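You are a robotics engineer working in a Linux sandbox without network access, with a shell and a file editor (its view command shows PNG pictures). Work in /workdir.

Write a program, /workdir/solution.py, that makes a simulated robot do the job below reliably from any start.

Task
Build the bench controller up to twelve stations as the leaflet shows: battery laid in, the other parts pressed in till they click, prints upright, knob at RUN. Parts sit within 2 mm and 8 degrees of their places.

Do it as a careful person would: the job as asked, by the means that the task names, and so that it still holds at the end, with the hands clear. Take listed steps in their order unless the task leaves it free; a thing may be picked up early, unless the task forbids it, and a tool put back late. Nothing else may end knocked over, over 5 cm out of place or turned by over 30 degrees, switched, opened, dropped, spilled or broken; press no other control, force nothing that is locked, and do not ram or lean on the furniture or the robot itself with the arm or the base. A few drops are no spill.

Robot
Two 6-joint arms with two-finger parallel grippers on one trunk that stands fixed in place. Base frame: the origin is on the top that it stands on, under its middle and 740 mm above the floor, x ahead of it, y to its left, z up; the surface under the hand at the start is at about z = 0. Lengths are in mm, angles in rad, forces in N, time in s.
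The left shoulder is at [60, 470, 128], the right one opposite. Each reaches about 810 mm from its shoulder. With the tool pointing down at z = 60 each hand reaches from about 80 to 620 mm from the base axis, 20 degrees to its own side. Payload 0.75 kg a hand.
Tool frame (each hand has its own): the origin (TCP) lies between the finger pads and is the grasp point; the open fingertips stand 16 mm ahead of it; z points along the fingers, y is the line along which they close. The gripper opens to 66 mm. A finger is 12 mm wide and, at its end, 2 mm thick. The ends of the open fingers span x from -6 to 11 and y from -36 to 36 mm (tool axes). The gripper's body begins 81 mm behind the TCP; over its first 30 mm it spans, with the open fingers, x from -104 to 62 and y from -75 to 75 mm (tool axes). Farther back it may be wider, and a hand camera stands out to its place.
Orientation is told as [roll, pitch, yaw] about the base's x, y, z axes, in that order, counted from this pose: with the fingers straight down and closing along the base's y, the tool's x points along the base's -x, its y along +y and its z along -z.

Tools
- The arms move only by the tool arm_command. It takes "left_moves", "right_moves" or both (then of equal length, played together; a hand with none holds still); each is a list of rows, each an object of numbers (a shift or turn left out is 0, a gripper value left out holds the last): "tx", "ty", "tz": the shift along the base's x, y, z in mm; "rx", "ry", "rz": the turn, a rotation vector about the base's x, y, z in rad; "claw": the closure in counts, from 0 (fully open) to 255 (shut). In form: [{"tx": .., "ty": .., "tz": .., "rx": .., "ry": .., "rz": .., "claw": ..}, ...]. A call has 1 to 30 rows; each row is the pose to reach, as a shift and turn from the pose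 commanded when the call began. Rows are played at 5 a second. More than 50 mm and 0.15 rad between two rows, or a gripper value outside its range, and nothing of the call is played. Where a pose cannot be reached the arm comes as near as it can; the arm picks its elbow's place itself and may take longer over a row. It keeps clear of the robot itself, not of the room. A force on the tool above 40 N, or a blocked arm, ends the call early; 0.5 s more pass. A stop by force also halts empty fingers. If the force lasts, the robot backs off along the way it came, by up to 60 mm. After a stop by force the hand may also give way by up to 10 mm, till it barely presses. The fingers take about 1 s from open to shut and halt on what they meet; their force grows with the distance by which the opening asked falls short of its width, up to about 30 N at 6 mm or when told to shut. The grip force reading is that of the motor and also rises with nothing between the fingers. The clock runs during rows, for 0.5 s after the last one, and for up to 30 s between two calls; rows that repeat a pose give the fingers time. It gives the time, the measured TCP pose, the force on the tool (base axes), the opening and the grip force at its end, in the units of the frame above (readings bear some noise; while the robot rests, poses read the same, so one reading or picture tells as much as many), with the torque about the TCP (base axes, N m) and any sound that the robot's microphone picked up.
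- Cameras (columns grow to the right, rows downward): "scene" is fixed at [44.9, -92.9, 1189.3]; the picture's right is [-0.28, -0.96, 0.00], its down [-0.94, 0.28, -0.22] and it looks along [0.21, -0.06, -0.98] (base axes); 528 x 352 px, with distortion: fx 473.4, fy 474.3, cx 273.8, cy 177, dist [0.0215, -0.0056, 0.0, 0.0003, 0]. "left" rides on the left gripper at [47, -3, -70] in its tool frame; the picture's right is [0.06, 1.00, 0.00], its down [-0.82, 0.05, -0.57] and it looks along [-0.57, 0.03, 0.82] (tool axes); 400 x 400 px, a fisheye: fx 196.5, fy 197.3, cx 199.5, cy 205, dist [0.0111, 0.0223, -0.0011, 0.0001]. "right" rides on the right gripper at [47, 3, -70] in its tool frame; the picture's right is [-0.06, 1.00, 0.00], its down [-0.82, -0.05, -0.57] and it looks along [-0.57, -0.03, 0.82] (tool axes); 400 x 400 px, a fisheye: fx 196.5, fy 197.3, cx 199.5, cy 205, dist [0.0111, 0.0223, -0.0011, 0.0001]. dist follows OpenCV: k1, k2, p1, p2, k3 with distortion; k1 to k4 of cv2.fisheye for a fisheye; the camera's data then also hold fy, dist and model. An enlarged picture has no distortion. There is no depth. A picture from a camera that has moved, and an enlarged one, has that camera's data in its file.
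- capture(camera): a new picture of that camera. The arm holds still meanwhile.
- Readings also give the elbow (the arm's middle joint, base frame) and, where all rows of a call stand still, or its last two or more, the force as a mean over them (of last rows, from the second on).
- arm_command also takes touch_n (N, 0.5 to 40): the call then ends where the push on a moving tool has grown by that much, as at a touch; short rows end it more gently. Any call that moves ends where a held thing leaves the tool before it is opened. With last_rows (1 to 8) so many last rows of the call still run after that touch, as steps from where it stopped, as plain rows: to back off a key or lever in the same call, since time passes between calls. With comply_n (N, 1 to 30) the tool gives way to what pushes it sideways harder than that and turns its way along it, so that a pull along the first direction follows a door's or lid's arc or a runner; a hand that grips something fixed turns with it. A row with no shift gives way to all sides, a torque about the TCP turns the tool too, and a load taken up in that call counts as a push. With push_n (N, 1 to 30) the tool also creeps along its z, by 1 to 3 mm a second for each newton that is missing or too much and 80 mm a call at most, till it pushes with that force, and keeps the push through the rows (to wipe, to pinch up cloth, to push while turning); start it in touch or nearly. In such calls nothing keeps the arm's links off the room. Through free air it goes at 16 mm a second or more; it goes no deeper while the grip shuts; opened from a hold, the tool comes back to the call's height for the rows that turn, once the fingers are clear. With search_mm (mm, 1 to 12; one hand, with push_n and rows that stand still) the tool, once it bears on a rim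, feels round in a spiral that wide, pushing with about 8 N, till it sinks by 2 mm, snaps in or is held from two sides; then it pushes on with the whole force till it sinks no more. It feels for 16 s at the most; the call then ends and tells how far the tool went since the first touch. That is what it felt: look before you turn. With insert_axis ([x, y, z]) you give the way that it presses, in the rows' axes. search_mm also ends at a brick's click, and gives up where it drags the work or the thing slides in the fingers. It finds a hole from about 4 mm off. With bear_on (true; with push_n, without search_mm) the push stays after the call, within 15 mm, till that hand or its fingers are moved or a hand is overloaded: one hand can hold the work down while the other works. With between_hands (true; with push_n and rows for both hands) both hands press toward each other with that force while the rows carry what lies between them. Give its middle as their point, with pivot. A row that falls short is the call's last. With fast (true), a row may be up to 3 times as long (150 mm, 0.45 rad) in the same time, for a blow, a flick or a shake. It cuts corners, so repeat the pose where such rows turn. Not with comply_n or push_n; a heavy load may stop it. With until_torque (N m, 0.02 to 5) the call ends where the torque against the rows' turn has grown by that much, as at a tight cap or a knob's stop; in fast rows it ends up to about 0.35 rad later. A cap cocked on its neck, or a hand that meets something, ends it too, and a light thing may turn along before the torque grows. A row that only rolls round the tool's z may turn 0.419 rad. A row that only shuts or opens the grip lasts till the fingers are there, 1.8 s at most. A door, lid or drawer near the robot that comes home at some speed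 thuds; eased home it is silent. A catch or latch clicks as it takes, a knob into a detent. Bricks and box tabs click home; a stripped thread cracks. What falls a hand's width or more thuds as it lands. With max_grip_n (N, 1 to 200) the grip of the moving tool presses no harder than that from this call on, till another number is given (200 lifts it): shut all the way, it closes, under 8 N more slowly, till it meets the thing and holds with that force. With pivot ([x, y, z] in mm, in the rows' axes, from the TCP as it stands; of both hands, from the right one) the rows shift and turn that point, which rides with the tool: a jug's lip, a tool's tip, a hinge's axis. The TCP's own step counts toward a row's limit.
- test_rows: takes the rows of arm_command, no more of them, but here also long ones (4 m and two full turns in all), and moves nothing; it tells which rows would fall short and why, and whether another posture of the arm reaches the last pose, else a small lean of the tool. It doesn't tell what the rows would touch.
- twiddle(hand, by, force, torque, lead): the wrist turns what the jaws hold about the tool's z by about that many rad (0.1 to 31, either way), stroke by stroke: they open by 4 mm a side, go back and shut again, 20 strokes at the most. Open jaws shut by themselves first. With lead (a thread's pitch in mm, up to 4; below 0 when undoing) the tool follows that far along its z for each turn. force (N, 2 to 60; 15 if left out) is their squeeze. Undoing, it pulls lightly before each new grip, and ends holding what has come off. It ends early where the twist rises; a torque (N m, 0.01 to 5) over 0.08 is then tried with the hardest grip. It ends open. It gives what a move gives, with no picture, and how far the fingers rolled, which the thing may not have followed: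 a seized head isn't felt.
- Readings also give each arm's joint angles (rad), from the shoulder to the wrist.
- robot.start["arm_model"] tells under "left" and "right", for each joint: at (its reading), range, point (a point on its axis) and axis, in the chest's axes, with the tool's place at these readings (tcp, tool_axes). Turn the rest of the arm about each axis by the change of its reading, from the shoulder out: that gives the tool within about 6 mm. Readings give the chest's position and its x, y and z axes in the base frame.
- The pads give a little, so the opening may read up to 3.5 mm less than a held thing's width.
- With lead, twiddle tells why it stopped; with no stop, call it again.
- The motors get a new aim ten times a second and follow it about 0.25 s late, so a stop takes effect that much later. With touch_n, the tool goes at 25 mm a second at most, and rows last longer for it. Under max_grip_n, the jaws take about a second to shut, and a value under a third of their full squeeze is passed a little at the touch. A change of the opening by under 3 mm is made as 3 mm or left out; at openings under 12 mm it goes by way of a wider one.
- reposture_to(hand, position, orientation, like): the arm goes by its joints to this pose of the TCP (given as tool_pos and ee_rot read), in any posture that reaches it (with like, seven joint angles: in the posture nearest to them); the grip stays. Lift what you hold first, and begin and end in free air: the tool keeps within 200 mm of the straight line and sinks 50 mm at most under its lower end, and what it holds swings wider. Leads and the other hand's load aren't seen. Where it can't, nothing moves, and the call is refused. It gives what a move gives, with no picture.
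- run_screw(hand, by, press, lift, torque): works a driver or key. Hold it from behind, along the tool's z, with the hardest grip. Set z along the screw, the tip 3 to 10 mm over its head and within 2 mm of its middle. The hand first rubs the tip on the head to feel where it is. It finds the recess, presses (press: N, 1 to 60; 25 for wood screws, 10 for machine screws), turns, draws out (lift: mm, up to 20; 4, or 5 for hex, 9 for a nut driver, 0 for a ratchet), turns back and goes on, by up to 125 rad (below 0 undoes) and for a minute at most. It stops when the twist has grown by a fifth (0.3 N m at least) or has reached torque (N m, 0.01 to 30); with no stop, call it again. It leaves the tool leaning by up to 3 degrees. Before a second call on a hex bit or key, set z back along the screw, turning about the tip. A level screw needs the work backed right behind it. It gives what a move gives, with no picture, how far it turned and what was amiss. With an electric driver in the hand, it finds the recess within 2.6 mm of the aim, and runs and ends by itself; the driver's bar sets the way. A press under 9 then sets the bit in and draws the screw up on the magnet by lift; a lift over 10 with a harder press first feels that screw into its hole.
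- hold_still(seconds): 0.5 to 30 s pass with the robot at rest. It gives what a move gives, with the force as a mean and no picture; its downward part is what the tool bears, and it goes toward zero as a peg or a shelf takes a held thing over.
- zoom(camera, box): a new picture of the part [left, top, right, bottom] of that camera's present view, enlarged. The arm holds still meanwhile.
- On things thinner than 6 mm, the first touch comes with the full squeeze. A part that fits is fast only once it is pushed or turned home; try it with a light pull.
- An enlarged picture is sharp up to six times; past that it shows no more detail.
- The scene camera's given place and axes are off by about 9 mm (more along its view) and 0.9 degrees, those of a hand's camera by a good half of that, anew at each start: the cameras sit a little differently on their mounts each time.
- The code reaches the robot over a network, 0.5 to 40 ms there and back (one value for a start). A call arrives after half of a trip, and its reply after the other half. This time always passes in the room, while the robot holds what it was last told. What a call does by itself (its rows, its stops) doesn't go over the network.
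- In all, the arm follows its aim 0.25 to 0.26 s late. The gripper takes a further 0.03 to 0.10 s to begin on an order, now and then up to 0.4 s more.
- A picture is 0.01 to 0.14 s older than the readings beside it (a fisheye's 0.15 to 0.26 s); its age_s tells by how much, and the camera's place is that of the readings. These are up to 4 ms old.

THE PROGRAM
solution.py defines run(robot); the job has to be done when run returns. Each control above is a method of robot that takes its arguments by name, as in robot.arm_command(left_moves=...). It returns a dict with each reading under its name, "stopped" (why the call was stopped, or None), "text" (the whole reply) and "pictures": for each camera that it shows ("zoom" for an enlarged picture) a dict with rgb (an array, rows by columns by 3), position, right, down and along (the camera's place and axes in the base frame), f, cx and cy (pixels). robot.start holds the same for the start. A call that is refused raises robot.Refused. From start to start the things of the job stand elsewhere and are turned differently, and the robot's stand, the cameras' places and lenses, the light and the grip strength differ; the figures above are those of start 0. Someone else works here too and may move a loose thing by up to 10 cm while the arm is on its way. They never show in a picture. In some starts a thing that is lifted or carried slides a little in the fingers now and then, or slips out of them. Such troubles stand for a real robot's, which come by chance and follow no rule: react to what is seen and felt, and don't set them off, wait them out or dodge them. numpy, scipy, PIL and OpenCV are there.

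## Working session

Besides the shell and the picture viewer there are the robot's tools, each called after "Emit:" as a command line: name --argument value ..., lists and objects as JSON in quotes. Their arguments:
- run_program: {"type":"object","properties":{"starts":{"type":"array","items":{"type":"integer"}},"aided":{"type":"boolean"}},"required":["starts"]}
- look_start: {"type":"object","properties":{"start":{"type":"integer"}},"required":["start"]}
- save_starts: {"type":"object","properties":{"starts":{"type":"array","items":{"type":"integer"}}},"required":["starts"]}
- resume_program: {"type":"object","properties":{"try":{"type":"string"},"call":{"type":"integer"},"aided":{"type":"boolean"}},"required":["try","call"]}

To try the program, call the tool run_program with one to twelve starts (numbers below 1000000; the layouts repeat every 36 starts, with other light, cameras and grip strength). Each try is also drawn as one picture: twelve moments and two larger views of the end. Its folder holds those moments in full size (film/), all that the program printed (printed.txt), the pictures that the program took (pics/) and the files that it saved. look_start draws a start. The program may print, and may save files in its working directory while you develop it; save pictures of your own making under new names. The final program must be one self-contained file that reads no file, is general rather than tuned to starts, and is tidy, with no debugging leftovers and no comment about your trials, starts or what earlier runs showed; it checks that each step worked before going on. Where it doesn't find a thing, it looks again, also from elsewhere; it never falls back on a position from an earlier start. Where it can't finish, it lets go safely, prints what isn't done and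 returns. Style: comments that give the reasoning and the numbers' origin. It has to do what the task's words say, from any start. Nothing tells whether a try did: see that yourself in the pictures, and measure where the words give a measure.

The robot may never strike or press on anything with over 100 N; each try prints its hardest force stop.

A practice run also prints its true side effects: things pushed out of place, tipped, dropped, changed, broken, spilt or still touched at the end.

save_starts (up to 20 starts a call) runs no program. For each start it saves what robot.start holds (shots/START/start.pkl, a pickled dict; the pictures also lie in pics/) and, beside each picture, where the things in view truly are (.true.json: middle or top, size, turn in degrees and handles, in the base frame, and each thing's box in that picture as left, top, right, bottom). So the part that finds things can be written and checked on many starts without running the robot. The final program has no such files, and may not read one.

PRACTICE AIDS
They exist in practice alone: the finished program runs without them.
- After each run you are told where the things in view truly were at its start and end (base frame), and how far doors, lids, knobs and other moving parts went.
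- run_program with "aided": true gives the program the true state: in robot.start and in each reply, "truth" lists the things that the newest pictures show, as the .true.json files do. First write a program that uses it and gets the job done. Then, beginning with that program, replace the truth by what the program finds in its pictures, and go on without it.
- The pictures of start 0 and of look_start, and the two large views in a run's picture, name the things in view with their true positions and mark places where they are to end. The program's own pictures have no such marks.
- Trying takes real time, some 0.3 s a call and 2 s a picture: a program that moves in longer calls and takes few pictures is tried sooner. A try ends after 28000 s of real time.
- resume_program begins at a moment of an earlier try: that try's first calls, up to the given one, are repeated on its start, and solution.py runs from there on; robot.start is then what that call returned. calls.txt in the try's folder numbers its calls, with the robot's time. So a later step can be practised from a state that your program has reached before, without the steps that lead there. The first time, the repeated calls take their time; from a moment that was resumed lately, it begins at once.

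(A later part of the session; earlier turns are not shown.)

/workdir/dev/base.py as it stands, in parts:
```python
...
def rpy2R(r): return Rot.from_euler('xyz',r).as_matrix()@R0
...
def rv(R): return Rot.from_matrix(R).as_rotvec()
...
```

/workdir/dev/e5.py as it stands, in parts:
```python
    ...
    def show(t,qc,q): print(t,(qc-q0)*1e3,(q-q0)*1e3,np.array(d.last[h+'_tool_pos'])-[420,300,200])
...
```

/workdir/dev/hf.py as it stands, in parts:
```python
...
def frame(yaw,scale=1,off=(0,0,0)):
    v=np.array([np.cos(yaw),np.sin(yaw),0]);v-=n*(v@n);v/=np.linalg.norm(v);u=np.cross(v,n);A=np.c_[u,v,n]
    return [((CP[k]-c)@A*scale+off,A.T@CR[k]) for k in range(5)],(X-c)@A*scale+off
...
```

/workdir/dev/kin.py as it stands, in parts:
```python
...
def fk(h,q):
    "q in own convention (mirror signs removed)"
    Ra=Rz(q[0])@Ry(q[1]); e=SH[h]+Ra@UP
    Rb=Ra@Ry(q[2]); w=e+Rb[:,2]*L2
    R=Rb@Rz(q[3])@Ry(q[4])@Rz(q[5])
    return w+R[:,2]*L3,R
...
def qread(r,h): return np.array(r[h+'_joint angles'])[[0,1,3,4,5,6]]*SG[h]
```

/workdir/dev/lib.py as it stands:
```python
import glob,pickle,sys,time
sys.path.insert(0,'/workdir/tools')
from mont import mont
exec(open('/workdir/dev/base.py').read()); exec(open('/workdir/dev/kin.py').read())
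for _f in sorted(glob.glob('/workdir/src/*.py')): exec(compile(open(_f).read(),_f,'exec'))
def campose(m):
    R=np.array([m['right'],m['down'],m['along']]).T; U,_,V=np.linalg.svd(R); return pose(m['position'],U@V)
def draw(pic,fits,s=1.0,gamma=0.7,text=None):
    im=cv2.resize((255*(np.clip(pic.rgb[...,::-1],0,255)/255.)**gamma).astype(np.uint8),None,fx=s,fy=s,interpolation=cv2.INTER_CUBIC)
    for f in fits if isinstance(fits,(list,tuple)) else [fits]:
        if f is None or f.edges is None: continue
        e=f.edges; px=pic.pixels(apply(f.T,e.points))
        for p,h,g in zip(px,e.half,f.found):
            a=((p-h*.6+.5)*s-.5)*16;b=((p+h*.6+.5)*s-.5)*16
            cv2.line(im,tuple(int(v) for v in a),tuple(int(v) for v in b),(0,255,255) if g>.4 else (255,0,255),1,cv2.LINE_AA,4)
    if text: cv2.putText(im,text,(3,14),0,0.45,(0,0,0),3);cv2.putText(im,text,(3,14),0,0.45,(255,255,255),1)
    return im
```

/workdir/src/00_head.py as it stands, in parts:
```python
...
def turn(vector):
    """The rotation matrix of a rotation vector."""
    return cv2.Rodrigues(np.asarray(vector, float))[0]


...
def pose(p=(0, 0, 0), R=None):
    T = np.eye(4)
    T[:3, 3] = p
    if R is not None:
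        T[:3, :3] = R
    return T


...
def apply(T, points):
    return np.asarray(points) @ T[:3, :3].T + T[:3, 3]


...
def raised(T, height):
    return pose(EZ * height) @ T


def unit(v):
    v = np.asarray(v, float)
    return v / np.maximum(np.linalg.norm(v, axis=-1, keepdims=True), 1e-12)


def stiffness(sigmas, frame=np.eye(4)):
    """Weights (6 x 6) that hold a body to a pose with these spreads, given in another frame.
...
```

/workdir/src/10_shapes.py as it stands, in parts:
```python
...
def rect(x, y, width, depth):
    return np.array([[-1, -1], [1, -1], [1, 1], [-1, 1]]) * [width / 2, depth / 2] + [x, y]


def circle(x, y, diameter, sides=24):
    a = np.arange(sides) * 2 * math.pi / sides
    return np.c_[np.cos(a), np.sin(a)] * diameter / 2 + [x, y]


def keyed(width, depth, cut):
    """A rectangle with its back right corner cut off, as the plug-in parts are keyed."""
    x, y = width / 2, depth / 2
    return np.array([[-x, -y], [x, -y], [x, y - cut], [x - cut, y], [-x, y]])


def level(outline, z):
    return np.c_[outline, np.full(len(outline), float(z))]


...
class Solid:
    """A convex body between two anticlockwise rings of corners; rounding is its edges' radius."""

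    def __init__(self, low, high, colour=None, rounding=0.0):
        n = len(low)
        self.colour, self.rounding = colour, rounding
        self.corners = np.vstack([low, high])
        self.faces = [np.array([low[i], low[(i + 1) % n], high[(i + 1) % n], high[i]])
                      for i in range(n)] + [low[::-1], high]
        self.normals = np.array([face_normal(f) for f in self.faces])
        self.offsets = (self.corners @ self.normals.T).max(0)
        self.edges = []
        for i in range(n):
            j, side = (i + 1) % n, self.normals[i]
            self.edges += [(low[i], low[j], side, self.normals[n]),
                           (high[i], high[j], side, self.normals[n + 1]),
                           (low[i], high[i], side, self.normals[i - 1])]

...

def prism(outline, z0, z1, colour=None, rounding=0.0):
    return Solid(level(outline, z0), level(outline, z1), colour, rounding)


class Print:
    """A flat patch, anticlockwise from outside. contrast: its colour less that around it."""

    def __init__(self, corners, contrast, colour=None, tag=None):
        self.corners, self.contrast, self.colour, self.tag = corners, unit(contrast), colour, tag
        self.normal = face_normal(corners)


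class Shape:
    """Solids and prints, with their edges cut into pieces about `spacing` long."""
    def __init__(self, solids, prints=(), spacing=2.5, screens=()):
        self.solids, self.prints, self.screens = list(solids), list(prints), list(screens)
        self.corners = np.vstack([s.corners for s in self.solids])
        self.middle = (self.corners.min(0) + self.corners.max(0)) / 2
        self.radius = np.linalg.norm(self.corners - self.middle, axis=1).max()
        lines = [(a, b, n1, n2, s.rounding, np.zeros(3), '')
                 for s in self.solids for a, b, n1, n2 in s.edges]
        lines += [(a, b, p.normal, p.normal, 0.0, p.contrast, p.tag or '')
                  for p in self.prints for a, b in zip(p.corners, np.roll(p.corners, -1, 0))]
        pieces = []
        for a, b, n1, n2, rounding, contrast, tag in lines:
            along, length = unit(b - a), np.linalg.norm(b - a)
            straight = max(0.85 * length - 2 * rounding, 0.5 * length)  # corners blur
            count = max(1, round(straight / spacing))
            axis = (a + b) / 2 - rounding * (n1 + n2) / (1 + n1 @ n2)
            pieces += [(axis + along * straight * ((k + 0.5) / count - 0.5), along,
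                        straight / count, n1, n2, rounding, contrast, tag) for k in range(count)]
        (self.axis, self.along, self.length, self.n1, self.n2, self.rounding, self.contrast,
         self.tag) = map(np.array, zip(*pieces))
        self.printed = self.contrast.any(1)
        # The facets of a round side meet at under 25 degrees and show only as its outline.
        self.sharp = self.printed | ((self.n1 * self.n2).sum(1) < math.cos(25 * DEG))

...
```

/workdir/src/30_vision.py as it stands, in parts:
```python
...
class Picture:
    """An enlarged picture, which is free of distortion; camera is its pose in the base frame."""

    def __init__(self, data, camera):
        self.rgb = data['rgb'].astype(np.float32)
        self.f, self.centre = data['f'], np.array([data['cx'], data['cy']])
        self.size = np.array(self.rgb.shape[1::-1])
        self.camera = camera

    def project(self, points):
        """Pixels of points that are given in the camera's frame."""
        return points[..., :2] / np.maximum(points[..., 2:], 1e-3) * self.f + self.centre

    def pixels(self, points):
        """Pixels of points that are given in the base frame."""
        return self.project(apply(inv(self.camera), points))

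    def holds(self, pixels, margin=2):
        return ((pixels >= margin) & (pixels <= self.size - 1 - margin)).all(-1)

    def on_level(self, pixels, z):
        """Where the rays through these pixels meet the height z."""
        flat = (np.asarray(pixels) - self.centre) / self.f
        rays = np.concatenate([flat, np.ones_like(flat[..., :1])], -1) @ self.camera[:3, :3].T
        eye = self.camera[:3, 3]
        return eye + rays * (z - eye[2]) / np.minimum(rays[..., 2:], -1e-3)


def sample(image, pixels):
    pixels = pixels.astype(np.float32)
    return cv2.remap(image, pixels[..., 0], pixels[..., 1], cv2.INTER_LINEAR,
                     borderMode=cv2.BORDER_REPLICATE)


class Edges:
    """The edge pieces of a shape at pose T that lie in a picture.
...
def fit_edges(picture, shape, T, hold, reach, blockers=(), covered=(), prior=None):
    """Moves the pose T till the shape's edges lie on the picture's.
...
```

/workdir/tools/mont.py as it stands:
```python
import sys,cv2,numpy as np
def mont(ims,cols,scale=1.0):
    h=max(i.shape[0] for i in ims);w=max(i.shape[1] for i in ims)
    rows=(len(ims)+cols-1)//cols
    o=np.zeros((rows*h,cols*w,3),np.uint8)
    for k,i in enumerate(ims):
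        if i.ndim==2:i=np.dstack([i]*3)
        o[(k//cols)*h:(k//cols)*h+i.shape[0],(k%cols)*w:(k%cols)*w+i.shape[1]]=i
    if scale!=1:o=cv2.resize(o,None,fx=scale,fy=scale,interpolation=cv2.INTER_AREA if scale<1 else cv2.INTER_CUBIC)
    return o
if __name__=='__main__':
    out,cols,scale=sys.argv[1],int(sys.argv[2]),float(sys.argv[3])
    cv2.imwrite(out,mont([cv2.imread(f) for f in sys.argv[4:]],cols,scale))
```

```bash
cd /workdir && head -75 runs/009_start8/printed.txt; cat > dev/t.py <<'EOF'
exec(open('dev/lib.py').read())
np.set_printoptions(precision=1)
for k in range(18):
    r=pickle.load(open(f'shots/{k}/start.pkl','rb'))
    o=[]
    for h in('left','right'):
        p,R=fk(h,qread(r,h));o+=[np.array(r[h+'_tool_pos'])-p,rv(rpy2R(r[h+'_ee_rot'])@R.T)*1e3,np.array(r[h+'_ee_rot'])*1e3]
    print(k,r['chest position'],r['chest axes'][0],*o)
print(r['arm_model']['left'])
EOF
python dev/t.py
```

```text
go [0. 0. 0. 0. 0. 0.] [ 10.4  14.8 -12.8  -0.   24.5  10.6] [ 0.8  4.2 -2. ]
clock: 2.1
left_tool_pos: [420.8, 304.2, 198.0]
left_ee_rot: [0.011, 0.024, 0.0]
left_contact_force: [6.9, -3.8, 2.2]
left_ft_torque: [0.13, 0.07, 0.03]
left_grip_width: 66.1
left_gripper_force: 0.0
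left_joint angles: [0.431, 0.147, 0.0, 1.485, 0.0, 1.536, 0.429]
left_elbow: [153.8, 427.2, 415.9]
right_tool_pos: [339.9, -241.0, 247.2]
right_ee_rot: [-0.009, 0.014, 0.004]
right_contact_force: [1.3, 1.5, 1.2]
right_ft_torque: [-0.1, -0.03, -0.02]
right_grip_width: 66.1
right_gripper_force: 0.2
right_joint angles: [0.684, 0.021, 0.0, 1.484, 0.003, 1.655, 0.679]
right_elbow: [111.1, -428.0, 426.9]
left joints allow a turn about the tool's z of: [3.491, -2.618]
chest position: [-0.0, 0.0, 127.9]
chest axes: [[1.0, 0.0, 0.0], [0.0, 1.0, 0.0], [0.0, 0.0, 1.0]] dict_keys([]) 1.034541130065918
zero [0. 0. 0. 0. 0. 0.] [ 9.9 11.8 -6.9  0.4 20.6 12. ] [ 0.1  4.4 -2.6]
zero [0. 0. 0. 0. 0. 0.] [ 9.9 11.8 -6.9  0.4 20.6 12. ] [ 0.1  4.4 -2.6]
zero [0. 0. 0. 0. 0. 0.] [ 9.9 11.8 -6.9  0.4 20.6 12. ] [ 0.1  4.4 -2.6]
zero [0. 0. 0. 0. 0. 0.] [ 9.9 11.8 -6.9  0.4 20.6 12. ] [ 0.1  4.4 -2.6]
zero [0. 0. 0. 0. 0. 0.] [ 9.9 11.8 -6.9  0.4 20.6 12. ] [ 0.1  4.4 -2.6]
j0 [2. 0. 0. 0. 0. 0.] [ 9.9 11.8 -6.9  0.4 20.6 12. ] [ 0.1  4.4 -2.6]
j0 [4. 0. 0. 0. 0. 0.] [11.1  9.9 -4.3 -0.8 20.4 17.3] [-0.4  4.9 -2.6]
j0 [6. 0. 0. 0. 0. 0.] [11.7  9.9 -4.7 -0.7 20.7 17.9] [-0.3  5.1 -2.5]
j0 [8. 0. 0. 0. 0. 0.] [13.2  9.4 -3.9 -1.8 20.1 13.4] [-0.2  5.5 -2.5]
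j0 [10.  0.  0.  0.  0.  0.] [16.8  9.6 -1.5 -1.7 17.5 15. ] [ 0.4  6.8 -3.3]
j0 [12.  0.  0.  0.  0.  0.] [18.2  8.7 -0.4 -1.7 17.2 14.4] [ 0.4  7.4 -3.3]
j0 [14.  0.  0.  0.  0.  0.] [21.8  9.6 -1.2 -1.7 17.2 18. ] [ 1.2  8.6 -3.4]
j0 [16.  0.  0.  0.  0.  0.] [24.2 10.  -1.5 -2.1 17.9 17.4] [ 1.5  9.4 -3.5]
j0 [14.  0.  0.  0.  0.  0.] [23.8  9.6 -0.8 -1.8 16.9 13. ] [ 1.5  9.3 -3.5]
j0 [12.  0.  0.  0.  0.  0.] [24.6  9.4 -1.2 -3.  20.1 12.9] [ 1.   9.6 -3.3]
j0 [10.  0.  0.  0.  0.  0.] [24.7  8.2  0.3 -4.4 18.  16. ] [ 0.9  9.4 -3.3]
j0 [8. 0. 0. 0. 0. 0.] [24.5  8.3  0.2 -4.4 18.1 15.8] [ 0.9  9.3 -3.3]
j0 [6. 0. 0. 0. 0. 0.] [22.4  8.   0.2 -4.4 18.3 15.8] [ 0.5  8.6 -3.2]
j0 [4. 0. 0. 0. 0. 0.] [20.3  8.2 -0.  -4.4 18.4 15.6] [ 0.2  7.8 -3.2]
j0 [2. 0. 0. 0. 0. 0.] [13.9  7.3  1.4 -3.3 12.8 12.1] [-0.1  5.4 -3.3]
j0 [0. 0. 0. 0. 0. 0.] [12.5  7.4  1.3 -3.3 12.9 12.8] [-0.3  4.9 -3.3]
j0 [-2.  0.  0.  0.  0.  0.] [12.   7.7  0.9 -4.2 12.6 14.3] [-0.3  4.5 -3.3]
j0 [-4.  0.  0.  0.  0.  0.] [ 7.1  7.8  0.9 -4.4 17.9 14.4] [-2.1  3.1 -3.3]
j0 [-6.  0.  0.  0.  0.  0.] [ 4.6  7.1  2.4 -4.4 17.  13.9] [-2.7  2.3 -3.5]
j0 [-8.  0.  0.  0.  0.  0.] [ 4.6  7.1  2.4 -4.4 17.  13.9] [-2.7  2.3 -3.5]
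j1 [0. 6. 0. 0. 0. 0.] [ 4.8  7.   2.6 -3.6 15.2 14.1] [-2.3  2.4 -3.5]
j1 [ 0. 12.  0.  0.  0.  0.] [ 6.8  6.9  2.4 -5.  13.7 12.1] [-1.8  2.7 -3.4]
j1 [ 0. 18.  0.  0.  0.  0.] [ 7.3  6.9  2.3 -5.  13.8 12.7] [-1.7  2.9 -3.4]
j1 [ 0. 24.  0.  0.  0.  0.] [ 6.7  9.3  1.1 -5.  12.6 14. ] [-1.2  2.4 -4. ]
j1 [ 0. 30.  0.  0.  0.  0.] [ 6.5 18.7  2.6 -4.  16.5 13. ] [-1.6  2.7 -8.1]
j1 [ 0. 36.  0.  0.  0.  0.] [ 7.  24.   1.1 -5.2 15.4 14.6] [-0.8  2.3 -9.8]
j1 [ 0. 42.  0.  0.  0.  0.] [ 7.6 29.6  2.3 -1.9 13.3 15. ] [  0.    2.9 -12.4]
j1 [ 0. 48.  0.  0.  0.  0.] [ 7.2 32.8  1.5 -2.7 15.  14.8] [ -0.1   2.6 -13.4]
j1 [ 0. 42.  0.  0.  0.  0.] [ 6.9 32.2  2.3 -2.7 14.8 14.5] [ -0.3   2.6 -13.4]
j1 [ 0. 36.  0.  0.  0.  0.] [ 6.3 32.6  2.  -2.5 21.4 14. ] [ -1.5   2.9 -13.4]
j1 [ 0. 30.  0.  0.  0.  0.] [ 6.2 32.3  2.3 -2.5 19.2 13.8] [ -1.2   2.7 -13.4]
j1 [ 0. 24.  0.  0.  0.  0.] [ 7.2 33.1  1.2 -3.  18.2 14.9] [ -0.6   2.8 -13.4]
j1 [ 0. 18.  0.  0.  0.  0.] [ 6.7 31.4  1.7 -2.2 17.5 14.3] [ -0.7   2.8 -12.9]
j1 [ 0. 12.  0.  0.  0.  0.] [ 9.1 23.1  2.8 -2.7 16.8 18.6] [-0.9  3.8 -9.9]
j1 [0. 6. 0. 0. 0. 0.] [ 8.4 18.9  2.  -4.3 17.8 17.9] [-1.4  3.4 -8. ]
j1 [0. 0. 0. 0. 0. 0.] [ 7.6 14.7 -0.3 -3.2 19.2 14.9] [-1.5  3.3 -5.7]
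j1 [ 0. -6.  0.  0.  0.  0.] [ 7.8  5.   2.6 -3.6 17.2 15.1] [-2.3  3.7 -2.7]
j1 [  0. -12.   0.   0.   0.   0.] [ 8.3  1.2  1.2 -4.1 18.8 17.6] [-2.5  3.9 -0.8]
j1 [  0. -18.   0.   0.   0.   0.] [ 8.   0.2  0.9 -4.1 20.1 17.2] [-2.8  3.9 -0.3]
j1 [  0. -24.   0.   0.   0.   0.] [ 8.5 -9.7  2.2 -3.1 19.3 17.6] [-3.4  4.6  3.2]
j2 [0. 0. 4. 0. 0. 0.] [ 9.  -9.7  1.8 -4.1 17.  18.2] [-2.9  4.4  3.3]
j2 [0. 0. 8. 0. 0. 0.] [ 9.  -9.7  1.8 -4.1 17.  18.2] [-2.9  4.4  3.3]
j2 [ 0.  0. 12.  0.  0.  0.] [ 8.4 -8.1  1.5 -2.9 22.9 17.6] [-3.8  4.8  2.8]
j2 [ 0.  0. 16.  0.  0.  0.] [ 7.6 -9.3  5.8 -2.4 21.1 16.8] [-4.5  4.9  2. ]
j2 [ 0.  0. 20.  0.  0.  0.] [ 7.6 -8.7 14.8 -2.7 16.9 15.9] [-5.5  5.3 -0.9]
j2 [ 0.  0. 24.  0.  0.  0.] [ 8.2 -7.7 13.4 -3.3 23.4 17.5] [-6.3  5.8 -0.9]
j2 [ 0.  0. 28.  0.  0.  0.] [ 8.1 -7.9 14.2 -3.3 23.  17.4] [-6.4  5.8 -1. ]
j2 [ 0.  0. 32.  0.  0.  0.] [ 8.8 -8.2 27.7 -3.4 17.4 18.2] [-8.   6.8 -4.9]
j2 [ 0.  0. 28.  0.  0.  0.] [ 8.8 -8.1 28.3 -3.4 16.7 18.2] [-8.   6.8 -5.1]
0 [0.1, -0.1, 128.0] [1.0, 0.0004, 0.0] [-0.2  0.5  0.2] [-0.1 -2.4  1.6] [-2. 12.  0.] [0.3 0.  0. ] [-0.8 -0.7  0. ] [-5. 11.  5.]
1 [0.1, 0.1, 127.9] [1.0, 0.0004, 0.0] [-0.2 -0.1  0.5] [-1.1 -1.2  0.5] [10. 11. -2.] [0.2 0.2 0.4] [ 0.6 -1.2 -0.4] [-12.  11.   7.]
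2 [0.1, -0.0, 127.9] [1.0, 0.0, 0.0] [-0.  -0.4 -0.2] [0.2 0.6 0.4] [ 8. 14. -3.] [0.3 0.3 0.2] [ 0.  -2.4  0. ] [ 0. 15.  0.]
3 [0.1, 0.1, 128.0] [1.0, 0.0, 0.0] [-0.1 -0.2 -0.1] [-0.1  0.2 -0. ] [10.  9. -2.] [0.2 0.1 0.2] [-0.7 -0.7 -0.9] [-14.   9.   5.]
4 [0.1, -0.1, 127.9] [1.0, 0.0004, 0.0] [ 0.1  0.2 -0. ] [0.  0.6 1. ] [ 0. 16.  0.] [ 0.4  0.2 -0.2] [0.2 0.4 0.5] [-5. 14.  0.]
5 [0.1, -0.0, 127.9] [1.0, 0.0, 0.0] [ 0.   0.2 -0.2] [ 1.  -0.2  0.9] [ 7. 14. -2.] [-0.  -0.2  0.1] [-0.  -0.4 -2. ] [ 0. 14.  3.]
6 [-0.0, -0.0, 128.0] [1.0, 0.0, 0.0] [0.1 0.2 0.1] [-0.  -0.4  0.8] [10. 14. -4.] [ 0.4 -0.3  0.3] [ 0.1 -1.7 -2.5] [-15.   9.   5.]
7 [-0.0, -0.1, 128.0] [1.0, 0.0, 0.0] [0.  0.3 0.2] [-0.2 -0.5  1.4] [ 5. 12.  0.] [ 0.1 -0.3  0.5] [-0.1 -2.4 -1.2] [-2. 16.  2.]
8 [-0.0, 0.0, 127.9] [1.0, 0.0, 0.0] [0.1 0.6 0.5] [ 0.4 -0.2  1.9] [14.  7. -5.] [0.  0.2 0.6] [ 0.6 -1.3 -0.9] [-11.  13.   4.]
9 [0.1, -0.1, 128.1] [1.0, 0.0, 0.0] [-0.2 -0.3  0.1] [0.5 0.1 0.1] [ 7. 12. -3.] [-0.4  0.3  0.8] [ 1.2 -1.9  0.1] [-16.   7.   3.]
10 [0.1, -0.0, 128.0] [1.0, 0.0, 0.0] [ 0.4  0.2 -0.1] [0.6 0.5 0.6] [12. 11. -7.] [ 0.3 -0.3  0.1] [-0.7 -0.4 -2.2] [-9.  9.  4.]
11 [-0.2, 0.1, 128.0] [1.0, 0.0004, 0.0] [-0.3 -0.   0.2] [ 0.4 -0.7  0.6] [15.  9. -5.] [ 0.4 -0.2  0.4] [ 1.1 -0.6 -0.5] [-7.  9.  6.]
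12 [-0.1, 0.2, 128.1] [1.0, 0.0, 0.0] [-0.1  0.2  0.2] [ 0.8 -0.9  1.9] [11. 12. -2.] [-0.3 -0.2  0.1] [-1.3  1.  -0.9] [-16.  12.   4.]
13 [0.1, -0.0, 128.1] [1.0, 0.0, 0.0] [ 0.1  0.2 -0.4] [ 0.5 -0.1 -0.2] [12.  7. -5.] [ 0.  -0.1  0.6] [ 0.4 -0.9 -0. ] [-13.  12.   6.]
14 [0.1, -0.1, 128.1] [1.0, 0.0, 0.0] [ 0.2  0.1 -0.1] [ 2.3  0.4 -0.1] [ 9. 12. -2.] [ 0.  -0.4  0.1] [-0.1 -2.4 -2.2] [-2. 14.  1.]
15 [0.1, -0.1, 128.0] [1.0, 0.0004, 0.0] [-0.1 -0.1  0.4] [-0.9 -1.5  1.9] [16.  8. -5.] [-0.   0.6 -0.1] [-0.  -0.7  0.1] [-12.   9.   7.]
16 [-0.1, 0.1, 127.9] [1.0, 0.0004, 0.0] [ 0.2  0.2 -0.5] [0.3 0.  1. ] [14.  7. -4.] [ 0.   0.1 -0.1] [-0.   0.5 -2. ] [-5. 14.  2.]
17 [0.2, -0.1, 128.2] [1.0, 0.0004, 0.0] [0.1 0.  0.5] [-0.8 -2.4  1.5] [ 5. 12.  0.] [-0.  -0.1  0.1] [-1.4 -1.3  1.1] [-18.   9.   5.]
{'at': [0.25482, -0.26756, 0.0, 1.62926, -0.00175, 1.7942, 0.2536], 'range': [[-3.05433, 3.05433], [-1.81514, 1.22173], [0.0, 0.0], [0.03491, 3.10669], [-3.05433, 3.05433], [-1.8326, 2.19911], [-3.05433, 3.05433]], 'point': [[60.0, 470.0, -48.0], [60.0, 470.0, 0.0], [60.0, 470.0, 0.0], [38.8, 475.5, 305.1], [228.2, 426.2, 346.6], [322.8, 401.5, 367.3], [321.4, 402.1, 262.6]], 'axis': [[0.0, 0.0, -1.0], [0.2521, 0.9677, 0.0], [0.0, 0.0, 0.0], [0.2521, 0.9677, 0.0], [-0.9466, 0.2467, -0.2074], [0.2518, 0.9678, 0.0017], [0.0135, -0.0053, 0.9999]], 'slides': [False, False, False, False, False, False, False], 'tcp': [320.2, 402.6, 167.6], 'tool_axes': [[-0.9999, 0.0001, 0.0127], [0.0002, 1.0, 0.0053], [-0.0127, 0.0053, -0.9999]]}
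```

```bash
cd /workdir
cat > dev/t.py <<'EOF'
exec(open('dev/lib.py').read())
ims=[]
for run in ('008_start3','008_start5','008_start8','008_start12'):
  L=pickle.load(open(f'runs/{run}/log.pkl','rb'))
  tr={ (t['name'],tuple(t['centre'])):t for e in L[:3] for t in e['r'].get('truth',[])}
  for (name,c),t in tr.items():
    if 'battery' in name or 'link' in name:
      n=0
      for e in L:
        if e['tag'] and e['tag'][0] in('survey',):
            m=e['r']['pictures']['zoom'];p=Picture(m,campose(m));px=p.pixels(np.array(c,float))
            if p.holds(px,60) and n<3:
                n+=1;r=int(40*p.f/np.linalg.norm(p.camera[:3,3]-c))
                im=cv2.getRectSubPix(m['rgb'][...,::-1].copy(),(2*r+20,2*r+20),tuple(px));ims.append(cv2.resize(im,(240,240),interpolation=cv2.INTER_CUBIC))
cv2.imwrite('tmp/m.png',mont(ims,6))
cv2.imwrite('tmp/m2.png',mont([cv2.imread(f'shots/{k}/pics/000_{c}.png')[:352,:400] for k in range(18) for c in ('scene','left','right')],9,0.45))
EOF
python dev/t.py
```

```text
(no output)
```

View /workdir/tmp/m.png

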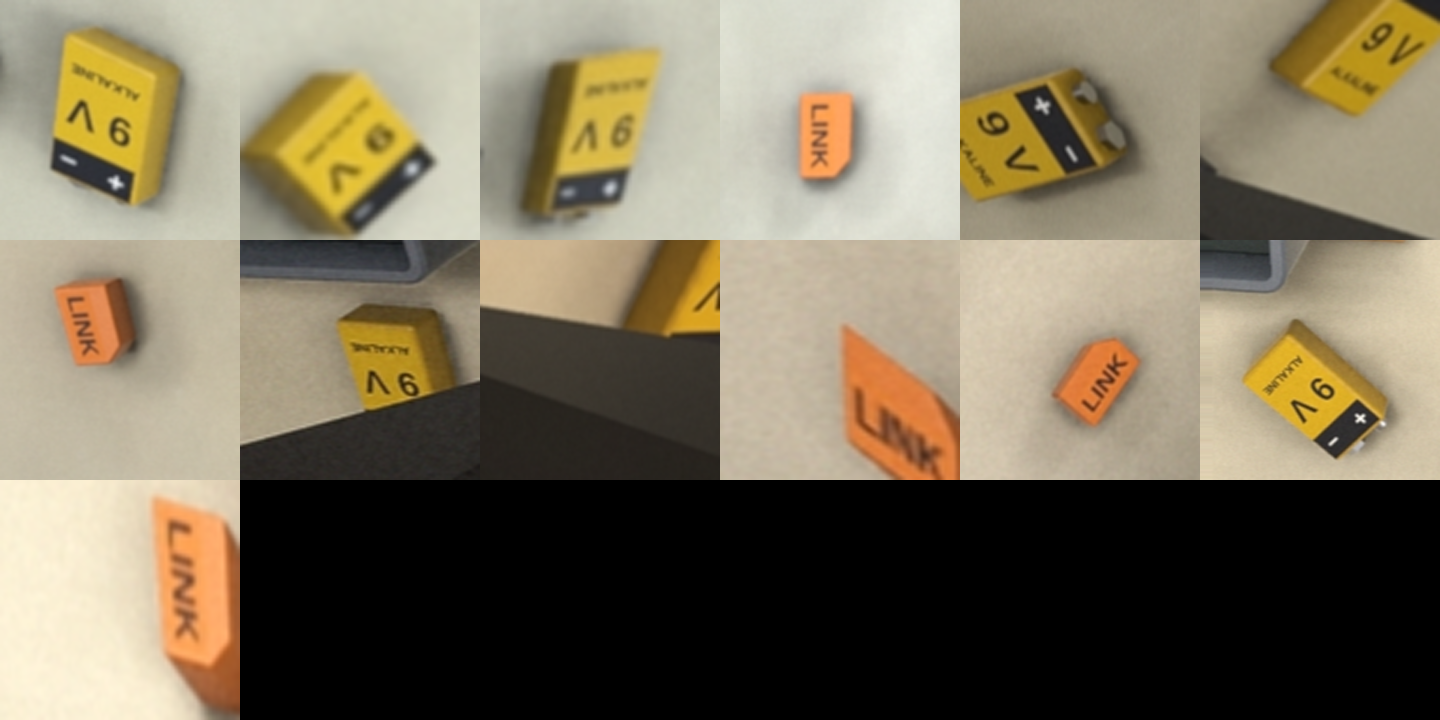

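View /workdir/tmp/m2.png

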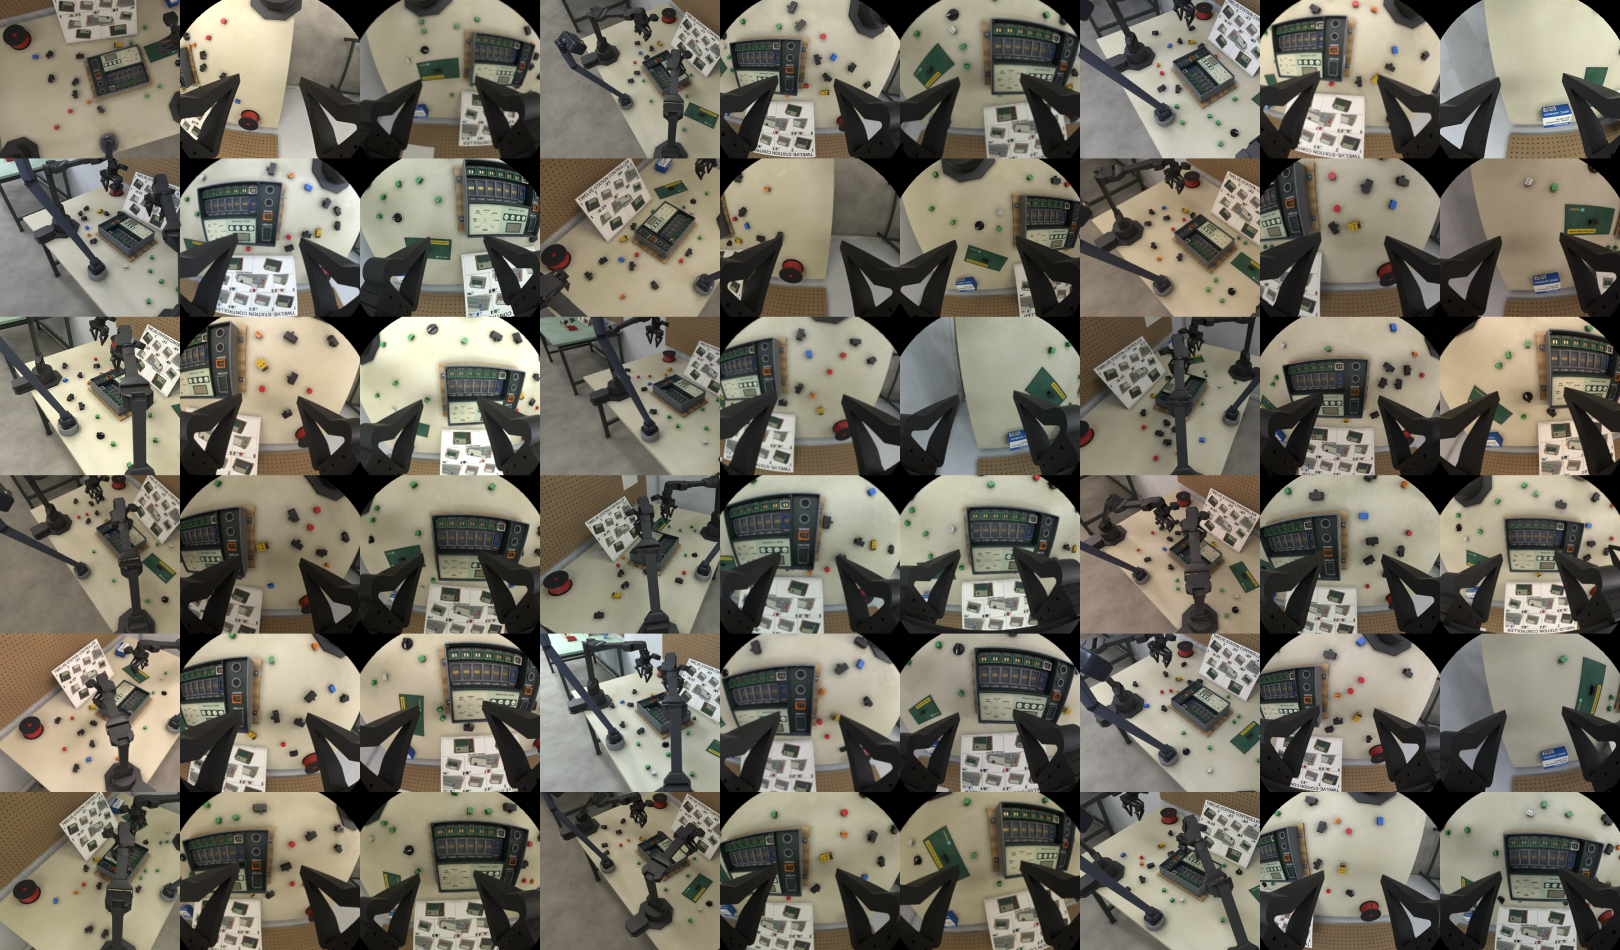

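```bash
cd /workdir && cat > src/22_parts.py <<'EOF'
# ---------------------------------------------------------------------------------------------
# The parts, as fitted to close pictures. A part's frame has the origin in the middle of its foot
# and, once it is fitted, the housing's axes.
# ---------------------------------------------------------------------------------------------

class Kind:
    """A kind of part.

    colour is its RGB as a share of the bench's, rests are the ways up (in its frame) that it can
    lie, and a round part looks the same at every turn about its z.
    """

    def __init__(self, name, shape, colour, rests=None, is_round=False):
        self.name, self.shape, self.colour, self.is_round = name, shape, np.array(colour), is_round
        self.rests = [self.lying(unit(up)) for up in rests or (EZ, EX, -EX, EY, -EY, -EZ)]

    def lying(self, up):
        """Its pose with that side up and its middle over the origin."""
        axis = np.cross(up, EZ) if abs(up[2]) < 1 else EX
        T = pose(R=turn(unit(axis) * math.acos(up[2]))) @ pose(-self.shape.middle)
        return raised(T, -apply(T, self.shape.corners)[:, 2].min())


def on_side(outline, normal, distance):
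    """An outline (to the right, up) on the upright face with this outward normal."""
    return outline @ np.array([np.cross(EZ, normal), EZ]) + normal * distance


def module_shape(cut=6.5, h=22, fx=14, fy=6, top=32, r=0.6, fr=1.0, ly=12, lw=15, ld=12, pitch=6.4, vw=1.6, vh=10, vz=12):
    vents = [Print(on_side(rect(pitch * (i - 1.5), vz, vw, vh), side, 11), DARKER, faint=True)
             for i in range(4) for side in (EX, -EX)]
    return Shape([prism(keyed(22, 44, cut), 0, h, r), prism(rect(0, 0, fx, fy), h - 2, top, fr)],
                 vents + [Print(level(rect(0, ly, lw, ld), h), LIGHTER)])


def block_shape(cut=4.8, h=18, r=0.5, sx=4.4, sy=0, sd=6.2, hx=4.4, hz=10, hw=4, hh=4, w=20, d=16):
    screws = [Print(level(circle(side * sx, sy, sd, 12), h + 0.2), (0, 0, 0)) for side in (-1, 1)]
    holes = [Print(on_side(rect(side * hx, hz, hw, hh), -EY, 8), DARKER) for side in (-1, 1)]
    return Shape([prism(keyed(w, d, cut), 0, h, r)], screws + holes, 1.8)


def fuse_shape(cut=4.8, h=20.5, r=0.5, w=16, d=30):
    return Shape([prism(keyed(w, d, cut), 0, h, r)], spacing=1.8)


def link_shape(cut=4.8, h=18, r=0.5, w=22, d=16):
    return Shape([prism(keyed(w, d, cut), 0, h, r)], spacing=1.8)


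def battery_shape(w=26, y0=-24, y1=21, h=17, r=1.5, by=15, bw=24, bd=9):
    return Shape([prism(rect(0, (y0 + y1) / 2, w, y1 - y0), 0, h, r)],
                 [Print(level(rect(0, by, bw, bd), h), (-1, -1, 0))])


def cap_shape(d=24, z=6, h=17, r=0.5, sd=18):
    return Shape([prism(circle(0, 0, d), z, h, r), prism(circle(0, 0, sd), 0, z + 1)])


def knob_shape(d=32, h=7, fx=8, fy=30, top=20, r=0.5, fr=2, ly=9, lw=2, ld=10):
    return Shape([prism(circle(0, 0, d), 0, h, r), prism(rect(0, 0, fx, fy), h - 3, top, fr)],
                 [Print(level(rect(0, ly, lw, ld), top), LIGHTER)])


def cover_shape(w=216, d=110, h=2.5, fx=30, fy=9, top=16.5, fr=1.2, lx=-25, ly=38, lw=150, ld=18, hx=0, hy=0):
    return Shape([prism(rect(0, 0, w, d), 0, h, 0.3), prism(rect(hx, hy, fx, fy), 1, top, fr)],
                 [Print(level(rect(lx, ly, lw, ld), h), (1, 0.5, -0.3))], 4)


MODULE = Kind('module', module_shape(), (0.2, 0.22, 0.28))
GREEN_BLOCK = Kind('green block', block_shape(), (0.3, 0.75, 0.45))
WHITE_BLOCK = Kind('white block', block_shape(), (1.0, 1.0, 1.12))
FUSE = Kind('fuse carrier', fuse_shape(), (0.25, 0.48, 1.05))
LINK = Kind('sensor link', link_shape(), (1.1, 0.6, 0.35))
BATTERY = Kind('battery', battery_shape(), (1.0, 0.85, 0.2))
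CAP = Kind('cap', cap_shape(), (0.95, 0.25, 0.3), (EZ, EX, -EZ), is_round=True)
KNOB = Kind('knob', knob_shape(), (0.2, 0.2, 0.25), (EZ, -EZ))
COVER = Kind('cover', cover_shape(), (0.28, 0.45, 0.42), (EZ,))


EOF
python - <<'EOF'
import re
s=open('src/10_shapes.py').read()
s=s.replace("def __init__(self, low, high, colour=None, rounding=0.0):","def __init__(self, low, high, rounding=0.0):").replace("        self.colour, self.rounding = colour, rounding\n","        self.rounding = rounding\n")
s=s.replace("def prism(outline, z0, z1, colour=None, rounding=0.0):\n    return Solid(level(outline, z0), level(outline, z1), colour, rounding)","def prism(outline, z0, z1, rounding=0.0):\n    return Solid(level(outline, z0), level(outline, z1), rounding)")
s=s.replace('''    """A flat patch, anticlockwise from outside. contrast: its colour less that around it."""

    def __init__(self, corners, contrast, colour=None, tag=None):
        self.corners, self.contrast, self.colour, self.tag = corners, unit(contrast), colour, tag
''','''    """A flat patch, anticlockwise from outside.

    contrast is its colour less that around it (zero if that varies); a faint one may not show.
    """

    def __init__(self, corners, contrast, tag='', faint=False):
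        self.corners, self.contrast, self.tag, self.faint = corners, unit(contrast), tag, faint
''')
s=s.replace("np.zeros(3), '')","np.zeros(3), '', False)").replace("p.contrast, p.tag or '')","p.contrast, p.tag, not p.faint)")
s=s.replace("rounding, contrast, tag in lines","rounding, *looks in lines").replace("rounding, contrast, tag) for k","rounding, *looks) for k").replace("         self.tag) = map","         self.tag, self.bold) = map")
s=s.replace('''        self.printed = self.contrast.any(1)
''','').replace("self.sharp = self.printed | (","self.sharp = (self.n1 == self.n2).all(1) | (")
open('src/10_shapes.py','w').write(s)
EOF
cat > src/34_findpart.py <<'EOF'
def likeness(rgb, bench, kind):
    """How like the kind's colour (0 to 1) each pixel is, in light or in shade."""
    colour = (rgb + 4) / bench
    brightness = np.linalg.norm(colour, axis=-1) / np.linalg.norm(kind.colour)
    hue_error = np.linalg.norm(unit(colour) - unit(kind.colour), axis=-1)
    return (np.clip((0.26 - hue_error) / 0.1, 0, 1) * np.clip((2.4 - brightness) / 0.6, 0, 1)
            * np.clip((brightness - 0.15) / 0.15, 0, 1)).astype(np.float32)


def evidence(fit):
    """How well a fit explains the picture: edges found count for it, missing ones against.

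    An outline or a bold print always shows, while a crease between like faces often doesn't.
    """
    if not fit.count:
        return -1.0
    edges = fit.edges
    length = np.linalg.norm(edges.half, axis=1)
    expected = np.where(edges.outline | edges.shape.bold[edges.index], 0.6, 0.3)
    return length @ (fit.found - expected) / edges.picture.scale_at(fit.T[:3, 3]) * 2


def rough_poses(picture, kind, foot, reach, blockers, most=12):
    """The likeliest ways that a part lies within reach (mm) of foot, by the edges' directions."""
    shape, scale = kind.shape, 24 / kind.shape.radius  # a turn of 10 degrees is then 4 px at most
    shift, centre = round(reach * scale), foot + EZ * shape.middle[2]
    # The picture is redrawn as if the camera looked straight at the place.
    half = 36 + shift
    along = centre - picture.camera[:3, 3]
    right = unit(np.cross(picture.camera[:3, 1], along))
    camera = pose(picture.camera[:3, 3], np.c_[right, np.cross(unit(along), right), unit(along)])
    f = scale * np.linalg.norm(along)
    u, v = np.meshgrid(*[(np.arange(2 * half + 1) - half) / f] * 2)
    blurred = cv2.GaussianBlur(picture.rgb, (0, 0), max(0.4 * picture.scale_at(centre) / scale, 0.3))
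    rgb = sample(blurred, picture.pixels(apply(camera, np.dstack([u, v, np.ones_like(u)]))))
    small = Picture(dict(rgb=rgb, f=f, cx=half, cy=half), camera)
    gx, gy = cv2.Sobel(rgb, -1, 1, 0) / 8, cv2.Sobel(rgb, -1, 0, 1) / 8
    layers = []
    for angle in np.arange(12) * math.pi / 12:
        across = ((gx * math.cos(angle) + gy * math.sin(angle)) ** 2).sum(2)
        lengthwise = (gx * gx + gy * gy).sum(2) - across
        layers.append(cv2.blur(across / (across + 8 * lengthwise + 40), (3, 3)))
    layers.append(likeness(rgb, picture.bench, kind))
    windows = np.lib.stride_tricks.sliding_window_view(np.array(layers), (2 * shift + 1,) * 2, (1, 2))

    def gather(layer, pixels, weights):
        x, y = np.clip(np.round(pixels).astype(int) - shift, 0, 72).T
        return np.tensordot(weights.astype(np.float32), windows[layer, y, x], 1)

    poses = []
    for rest in kind.rests:
        turns = []
        for yaw in np.arange(0, 10 if kind.is_round and abs(rest[2, 2]) > 0.9 else 360, 10) * DEG:
            T = pose(foot, turn(EZ * yaw)) @ rest
            edges = Edges(small, shape, T, blockers)
            length = np.linalg.norm(edges.half, axis=1)
            layer = np.round(np.arctan2(*edges.normal.T[::-1]) * 12 / math.pi).astype(int) % 12
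            rim, out = edges.pixels[edges.outline], 1.5 * edges.normal[edges.outline]
            score = (gather(layer, edges.pixels, length) - 0.3 * length.sum()
                     + 0.5 * gather(12, rim - out, length[edges.outline])
                     - 0.5 * gather(12, rim + out, length[edges.outline]))
            _, best, _, at = cv2.minMaxLoc(score)
            turns.append((best, pose(small.on_level(np.array(at) + 36.0, centre[2]) - centre) @ T))
        poses += [t for i, t in enumerate(turns)
                  if t[0] >= max(turns[i - 1][0], turns[(i + 1) % len(turns)][0])]
    return [T for _, T in sorted(poses, key=lambda p: -p[0])[:most]]


def fit_lying(picture, kind, T, blockers, reach=2.5, slack=1.0):
    """Fits a part that rests on something level; slack (mm) is how well its height is known."""
    about_middle = pose(-apply(T, kind.shape.middle)) @ T
    hold = stiffness([10, 10, slack, 0.01 * slack, 0.01 * slack, 0.2], about_middle)
    return fit_edges(picture, kind.shape, T, hold, reach * picture.scale_at(T[:3, 3]), blockers)


def find_part(picture, kind, foot, reach, blockers=(), slack=1.0):
    """Fits of the ways that a part near foot may lie, the best first."""
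    fits = [fit_lying(picture, kind, T, blockers, max(2, kind.shape.radius / 9), slack)
            for T in rough_poses(picture, kind, foot, reach, blockers)]
    return sorted(fits, key=evidence, reverse=True)


EOF
python - <<'EOF'
s=open('/workdir/src/30_vision.py').read()
s=s.replace('''    """An enlarged picture, which is free of distortion; camera is its pose in the base frame."""

    def __init__(self, data, camera):''','''    """An enlarged picture, which is free of distortion.

    camera is its pose in the base frame, and bench the colour that the bench has in it.
    """

    def __init__(self, data, camera, bench=None):''').replace("        self.camera = camera\n","        self.camera, self.bench = camera, bench\n")
s=s.replace('''    def holds(self''','''    def scale_at(self, point):
        """Pixels per mm at a point of the base frame."""
        return self.f / max((point - self.camera[:3, 3]) @ self.camera[:3, 2], 20)

    def holds(self''')
open('/workdir/src/30_vision.py','w').write(s)
EOF
cat dev/cal1.py dev/e3.py
cat > dev/t.py <<'EOF'
exec(open('dev/lib.py').read())
L=pickle.load(open('runs/007_start36/log.pkl','rb'))
K=dict(white=WHITE_BLOCK,knob=KNOB,green=GREEN_BLOCK,cover=COVER,cap=CAP,module=MODULE,fuse=FUSE)
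C={25:(112,217),27:(160,215),29:(140,160),33:(142,205),35:(92,175),37:(148,145),41:(158,155),43:(130,135),45:(138,142),49:(148,170),51:(146,155),53:(165,150),66:(170,240),68:(75,208),71:(143,250),74:(172,190),76:(158,240),78:(130,230),80:(105,200),84:(128,175),88:(182,215)}
ims=[];out=[]
for e in L:
    if e['n'] in C and e['tag']:
        m=e['r']['pictures']['zoom'];p=Picture(m,campose(m));p.bench=np.percentile(p.rgb.reshape(-1,3),65,0)
        k=K[e['tag'][1]];foot=p.on_level(np.array(C[e['n']])/.8,10)*[1,1,0]
        t=time.time();F=find_part(p,k,foot,15,slack=8);t=time.time()-t
        print(e['n'],k.name,'%.2f'%t,np.array([evidence(f) for f in F[:5]]),F[0].support,F[0].T[2,:])
        ims.append(draw(p,F[0],0.75,text=f"{e['n']}"));out.append((k.name,m,F[0].T))
cv2.imwrite('tmp/m.png',mont(ims,6));pickle.dump(out,open('tmp/pf.pkl','wb'))
EOF
python dev/t.py
```

```text
exec(open('dev/lib.py').read())
def mount0(h):
    s=1 if h=='right' else -1
    al=unit([-0.574,-0.0345*s,0.818]);ri=unit([-0.06*s,0.9982,0]);ri=unit(ri-al*(ri@al))
    return pose([48.65,3.1*s,-70.15-16],np.c_[ri,np.cross(al,ri),al])
out={};ims=[]
for run in ['008_start3','008_start5','008_start8','008_start12']:
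    L=pickle.load(open(f'runs/{run}/log.pkl','rb'));print(open(f'runs/{run}/printed.txt').read()[:600])
    for h in('left','right'):
        ms=[]
        for e in L:
            if e['tag']==('fing',h):
                f=find_fingers(Picture(e['r']['pictures']['zoom'],mount0(h)),e['last'][h+'_grip_width']);ms.append(f)
        print(run,h,[('%.2f'%f.support,f.T[:3,3].round(1).tolist()) for f in ms])
        mount=inv(max(ms,key=lambda f:f.support).T)@mount0(h);rows=[]
        for e in L:
            if e['tag']==('cal',h):
                m=e['r']['pictures']['zoom'];r=e['last'];Tm=pose(r[h+'_tool_pos'],rpy2R(r[h+'_ee_rot']))@pose([0,0,16])
                Tc=campose(m)@inv(mount0(h))
                pic=Picture(m,Tc@mount);bl=[(s,Tc) for s in finger_solids(66)]
                f=find_housing(pic,bl);f=fit_edges(pic,HOUSING,f.T,stiffness([20]*3+[.1]*3),3,bl)
                rows.append(dict(q=qread(r,h),Tm=Tm,Tc=Tc,seen=inv(Tc)@f.T,info=f.information,sup=f.support,n=f.count,qc=ik(h,*e['cmd'][h]),F=r[h+'_contact_force']))
        print(np.array([r['sup'] for r in rows]))
        out[run,h]=rows
pickle.dump(out,open('tmp/cal.pkl','wb'))
def main(d):
    for h in d.cmd: d.cmd[h]=(d.cmd[h][0],R0)
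    h='right'
    d.go(h,[400,-660,90],R0)
    for c in (0,50,100,150,200,255,0):
        d.go(h,[400,-660,90],R0,claw=c,hold=3,v=False)
        d.zoom(h,[110,140,290,320],tag=('fing',h)); d.cap(h,tag=('fingcap',h))
    def look(h,name,x,y,yaws,z=55,half=45,off=25):
        d.go(h,[x,y,130],d.cmd[h][1],v=False)
        for a in yaws:
            d.go(h,np.array([x,y,z])-Rz(a)@[off*0.3,0,0],Rz(a)@R0,v=False,hold=2)
            d.zoom(h,[200-half,165-half,200+half,165+half],tag=('part',name))
        d.go(h,[x,y,130],d.cmd[h][1],v=False)
    look(h,'white',359,-596,(2,0,-2))
    look(h,'knob',320,-490,(-2,0,2),half=55)
    look(h,'green',218,-355,(2,0,-1.5),z=75)
    look(h,'cover',430,-430,(-1.57,0,2),z=170,half=130)
    look(h,'coverh',430,-430,(2,0,-1.57),z=60,half=65)
    d.go(h,[330,-500,250],R0)
    h='left'
    look(h,'cap',158,250,(-2,0),half=45)
    d.go(h,[158,300,60],Rz(-1.57)@Ry(-0.5)@R0);d.zoom(h,[160,110,240,190],tag=('part','cap'))
    look(h,'module',429,219,(-2.5,-1.2,0,1.3),half=55)
    look(h,'fuse',584,285,(2,0,-2))
    d.go(h,[400,450,90],R0)
    for c in (0,50,100,150,200,255,0):
        d.go(h,[400,450,90],R0,claw=c,hold=3,v=False)
        d.zoom(h,[110,140,290,320],tag=('fing',h)); d.cap(h,tag=('fingcap',h))
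    d.go('left',[300,300,250],R0)
    d.go('right',[230,-100,230],R0,claw=170)
    d.go('left',[230,120,250],Rz(-1.57)@Ry(-0.9)@R0)
    for a in (0,1.57,0.8):
        d.go('right',[230,-100,230],Rz(a)@R0,hold=2)
        d.zoom('left',[110,150,290,330],tag=('side',0)); d.zoom('left',[160,170,240,250],tag=('side',1))
25 white block 0.14 [10.83  9.63  8.03  7.77  6.98] 0.5987332944649296 [ 0.99  0.12 -0.02  3.27]
27 white block 0.14 [19.26 10.55  5.66  4.84  2.87] 0.6409870077969554 [ 0.05 -0.06  1.    4.42]
29 white block 0.14 [22.46 10.58  7.07  6.78  3.65] 0.6593928311900826 [-1.    0.04  0.04  7.35]
33 knob 0.08 [-12.06 -12.7  -13.48 -13.5  -14.15] 0.4030182541059745 [-0.03  0.11 -0.99 16.51]
35 knob 0.08 [ -6.39  -8.94 -10.3  -10.43 -11.64] 0.44278141160981405 [ 0.    0.04 -1.   17.63]
37 knob 0.08 [ -8.73  -9.32  -9.72 -10.67 -10.69] 0.440046795305092 [ 0.04 -0.06 -1.   21.74]
41 green block 0.14 [23.56  7.92  7.39  6.09  4.  ] 0.657407067302602 [ 0.06 -0.01  1.    4.47]
43 green block 0.14 [20.32 15.13  6.42  4.01  2.74] 0.6255050734815731 [ 0.05 -0.05  1.    4.67]
45 green block 0.14 [21.62 14.53 14.3  14.09  9.49] 0.6413080238749536 [ 0.02 -0.05  1.    4.48]
49 cover 0.05 [ 126.87   54.95 -364.22 -420.83] 0.7589067846562199 [-0.04 -0.04  1.    1.82]
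51 cover 0.05 [ 130.62   20.7  -423.54 -440.67] 0.725059114100671 [-0.02 -0.05  1.    1.32]
53 cover 0.04 [ 175.19    6.06 -433.44] 0.7514847048826017 [-0.04 -0.05  1.    1.82]
66 cap 0.06 [ 21.18  -4.12 -11.32 -14.8  -15.25] 0.8912149989067839 [ 0.05 -0.01  1.   -0.58]
68 cap 0.07 [ 19.6    0.31 -14.26 -16.48 -18.16] 0.8266575262969227 [ 0.06 -0.02  1.    0.74]
71 cap 0.07 [  8.9  -11.12 -12.41 -14.5  -15.42] 0.6359094881093278 [ 0.04 -0.02  1.   -1.38]
74 module 0.16 [ 29.31   9.55 -16.3  -22.5  -24.67] 0.6136790088695889 [-1.   -0.08 -0.03 16.36]
76 module 0.15 [ 27.67  26.71  -4.42  -8.72 -10.23] 0.5449745547992701 [ 1.   -0.05 -0.04 15.48]
78 module 0.15 [ 14.23   8.47  -0.79  -8.83 -13.8 ] 0.7778932611299267 [ 0.12  0.05 -0.99 17.23]
80 module 0.16 [ -8.92  -9.47 -11.53 -13.3  -15.62] 0.4373916976776926 [0.02 1.   0.09 7.16]
84 fuse carrier 0.13 [36.74 25.04 24.01  6.81  4.54] 0.7478911103890987 [ 1.    0.06 -0.04  6.12]
88 fuse carrier 0.12 [26.11 20.19 14.51 12.06  2.91] 0.768199760199466 [-1.   -0.03  0.02  7.83]
```

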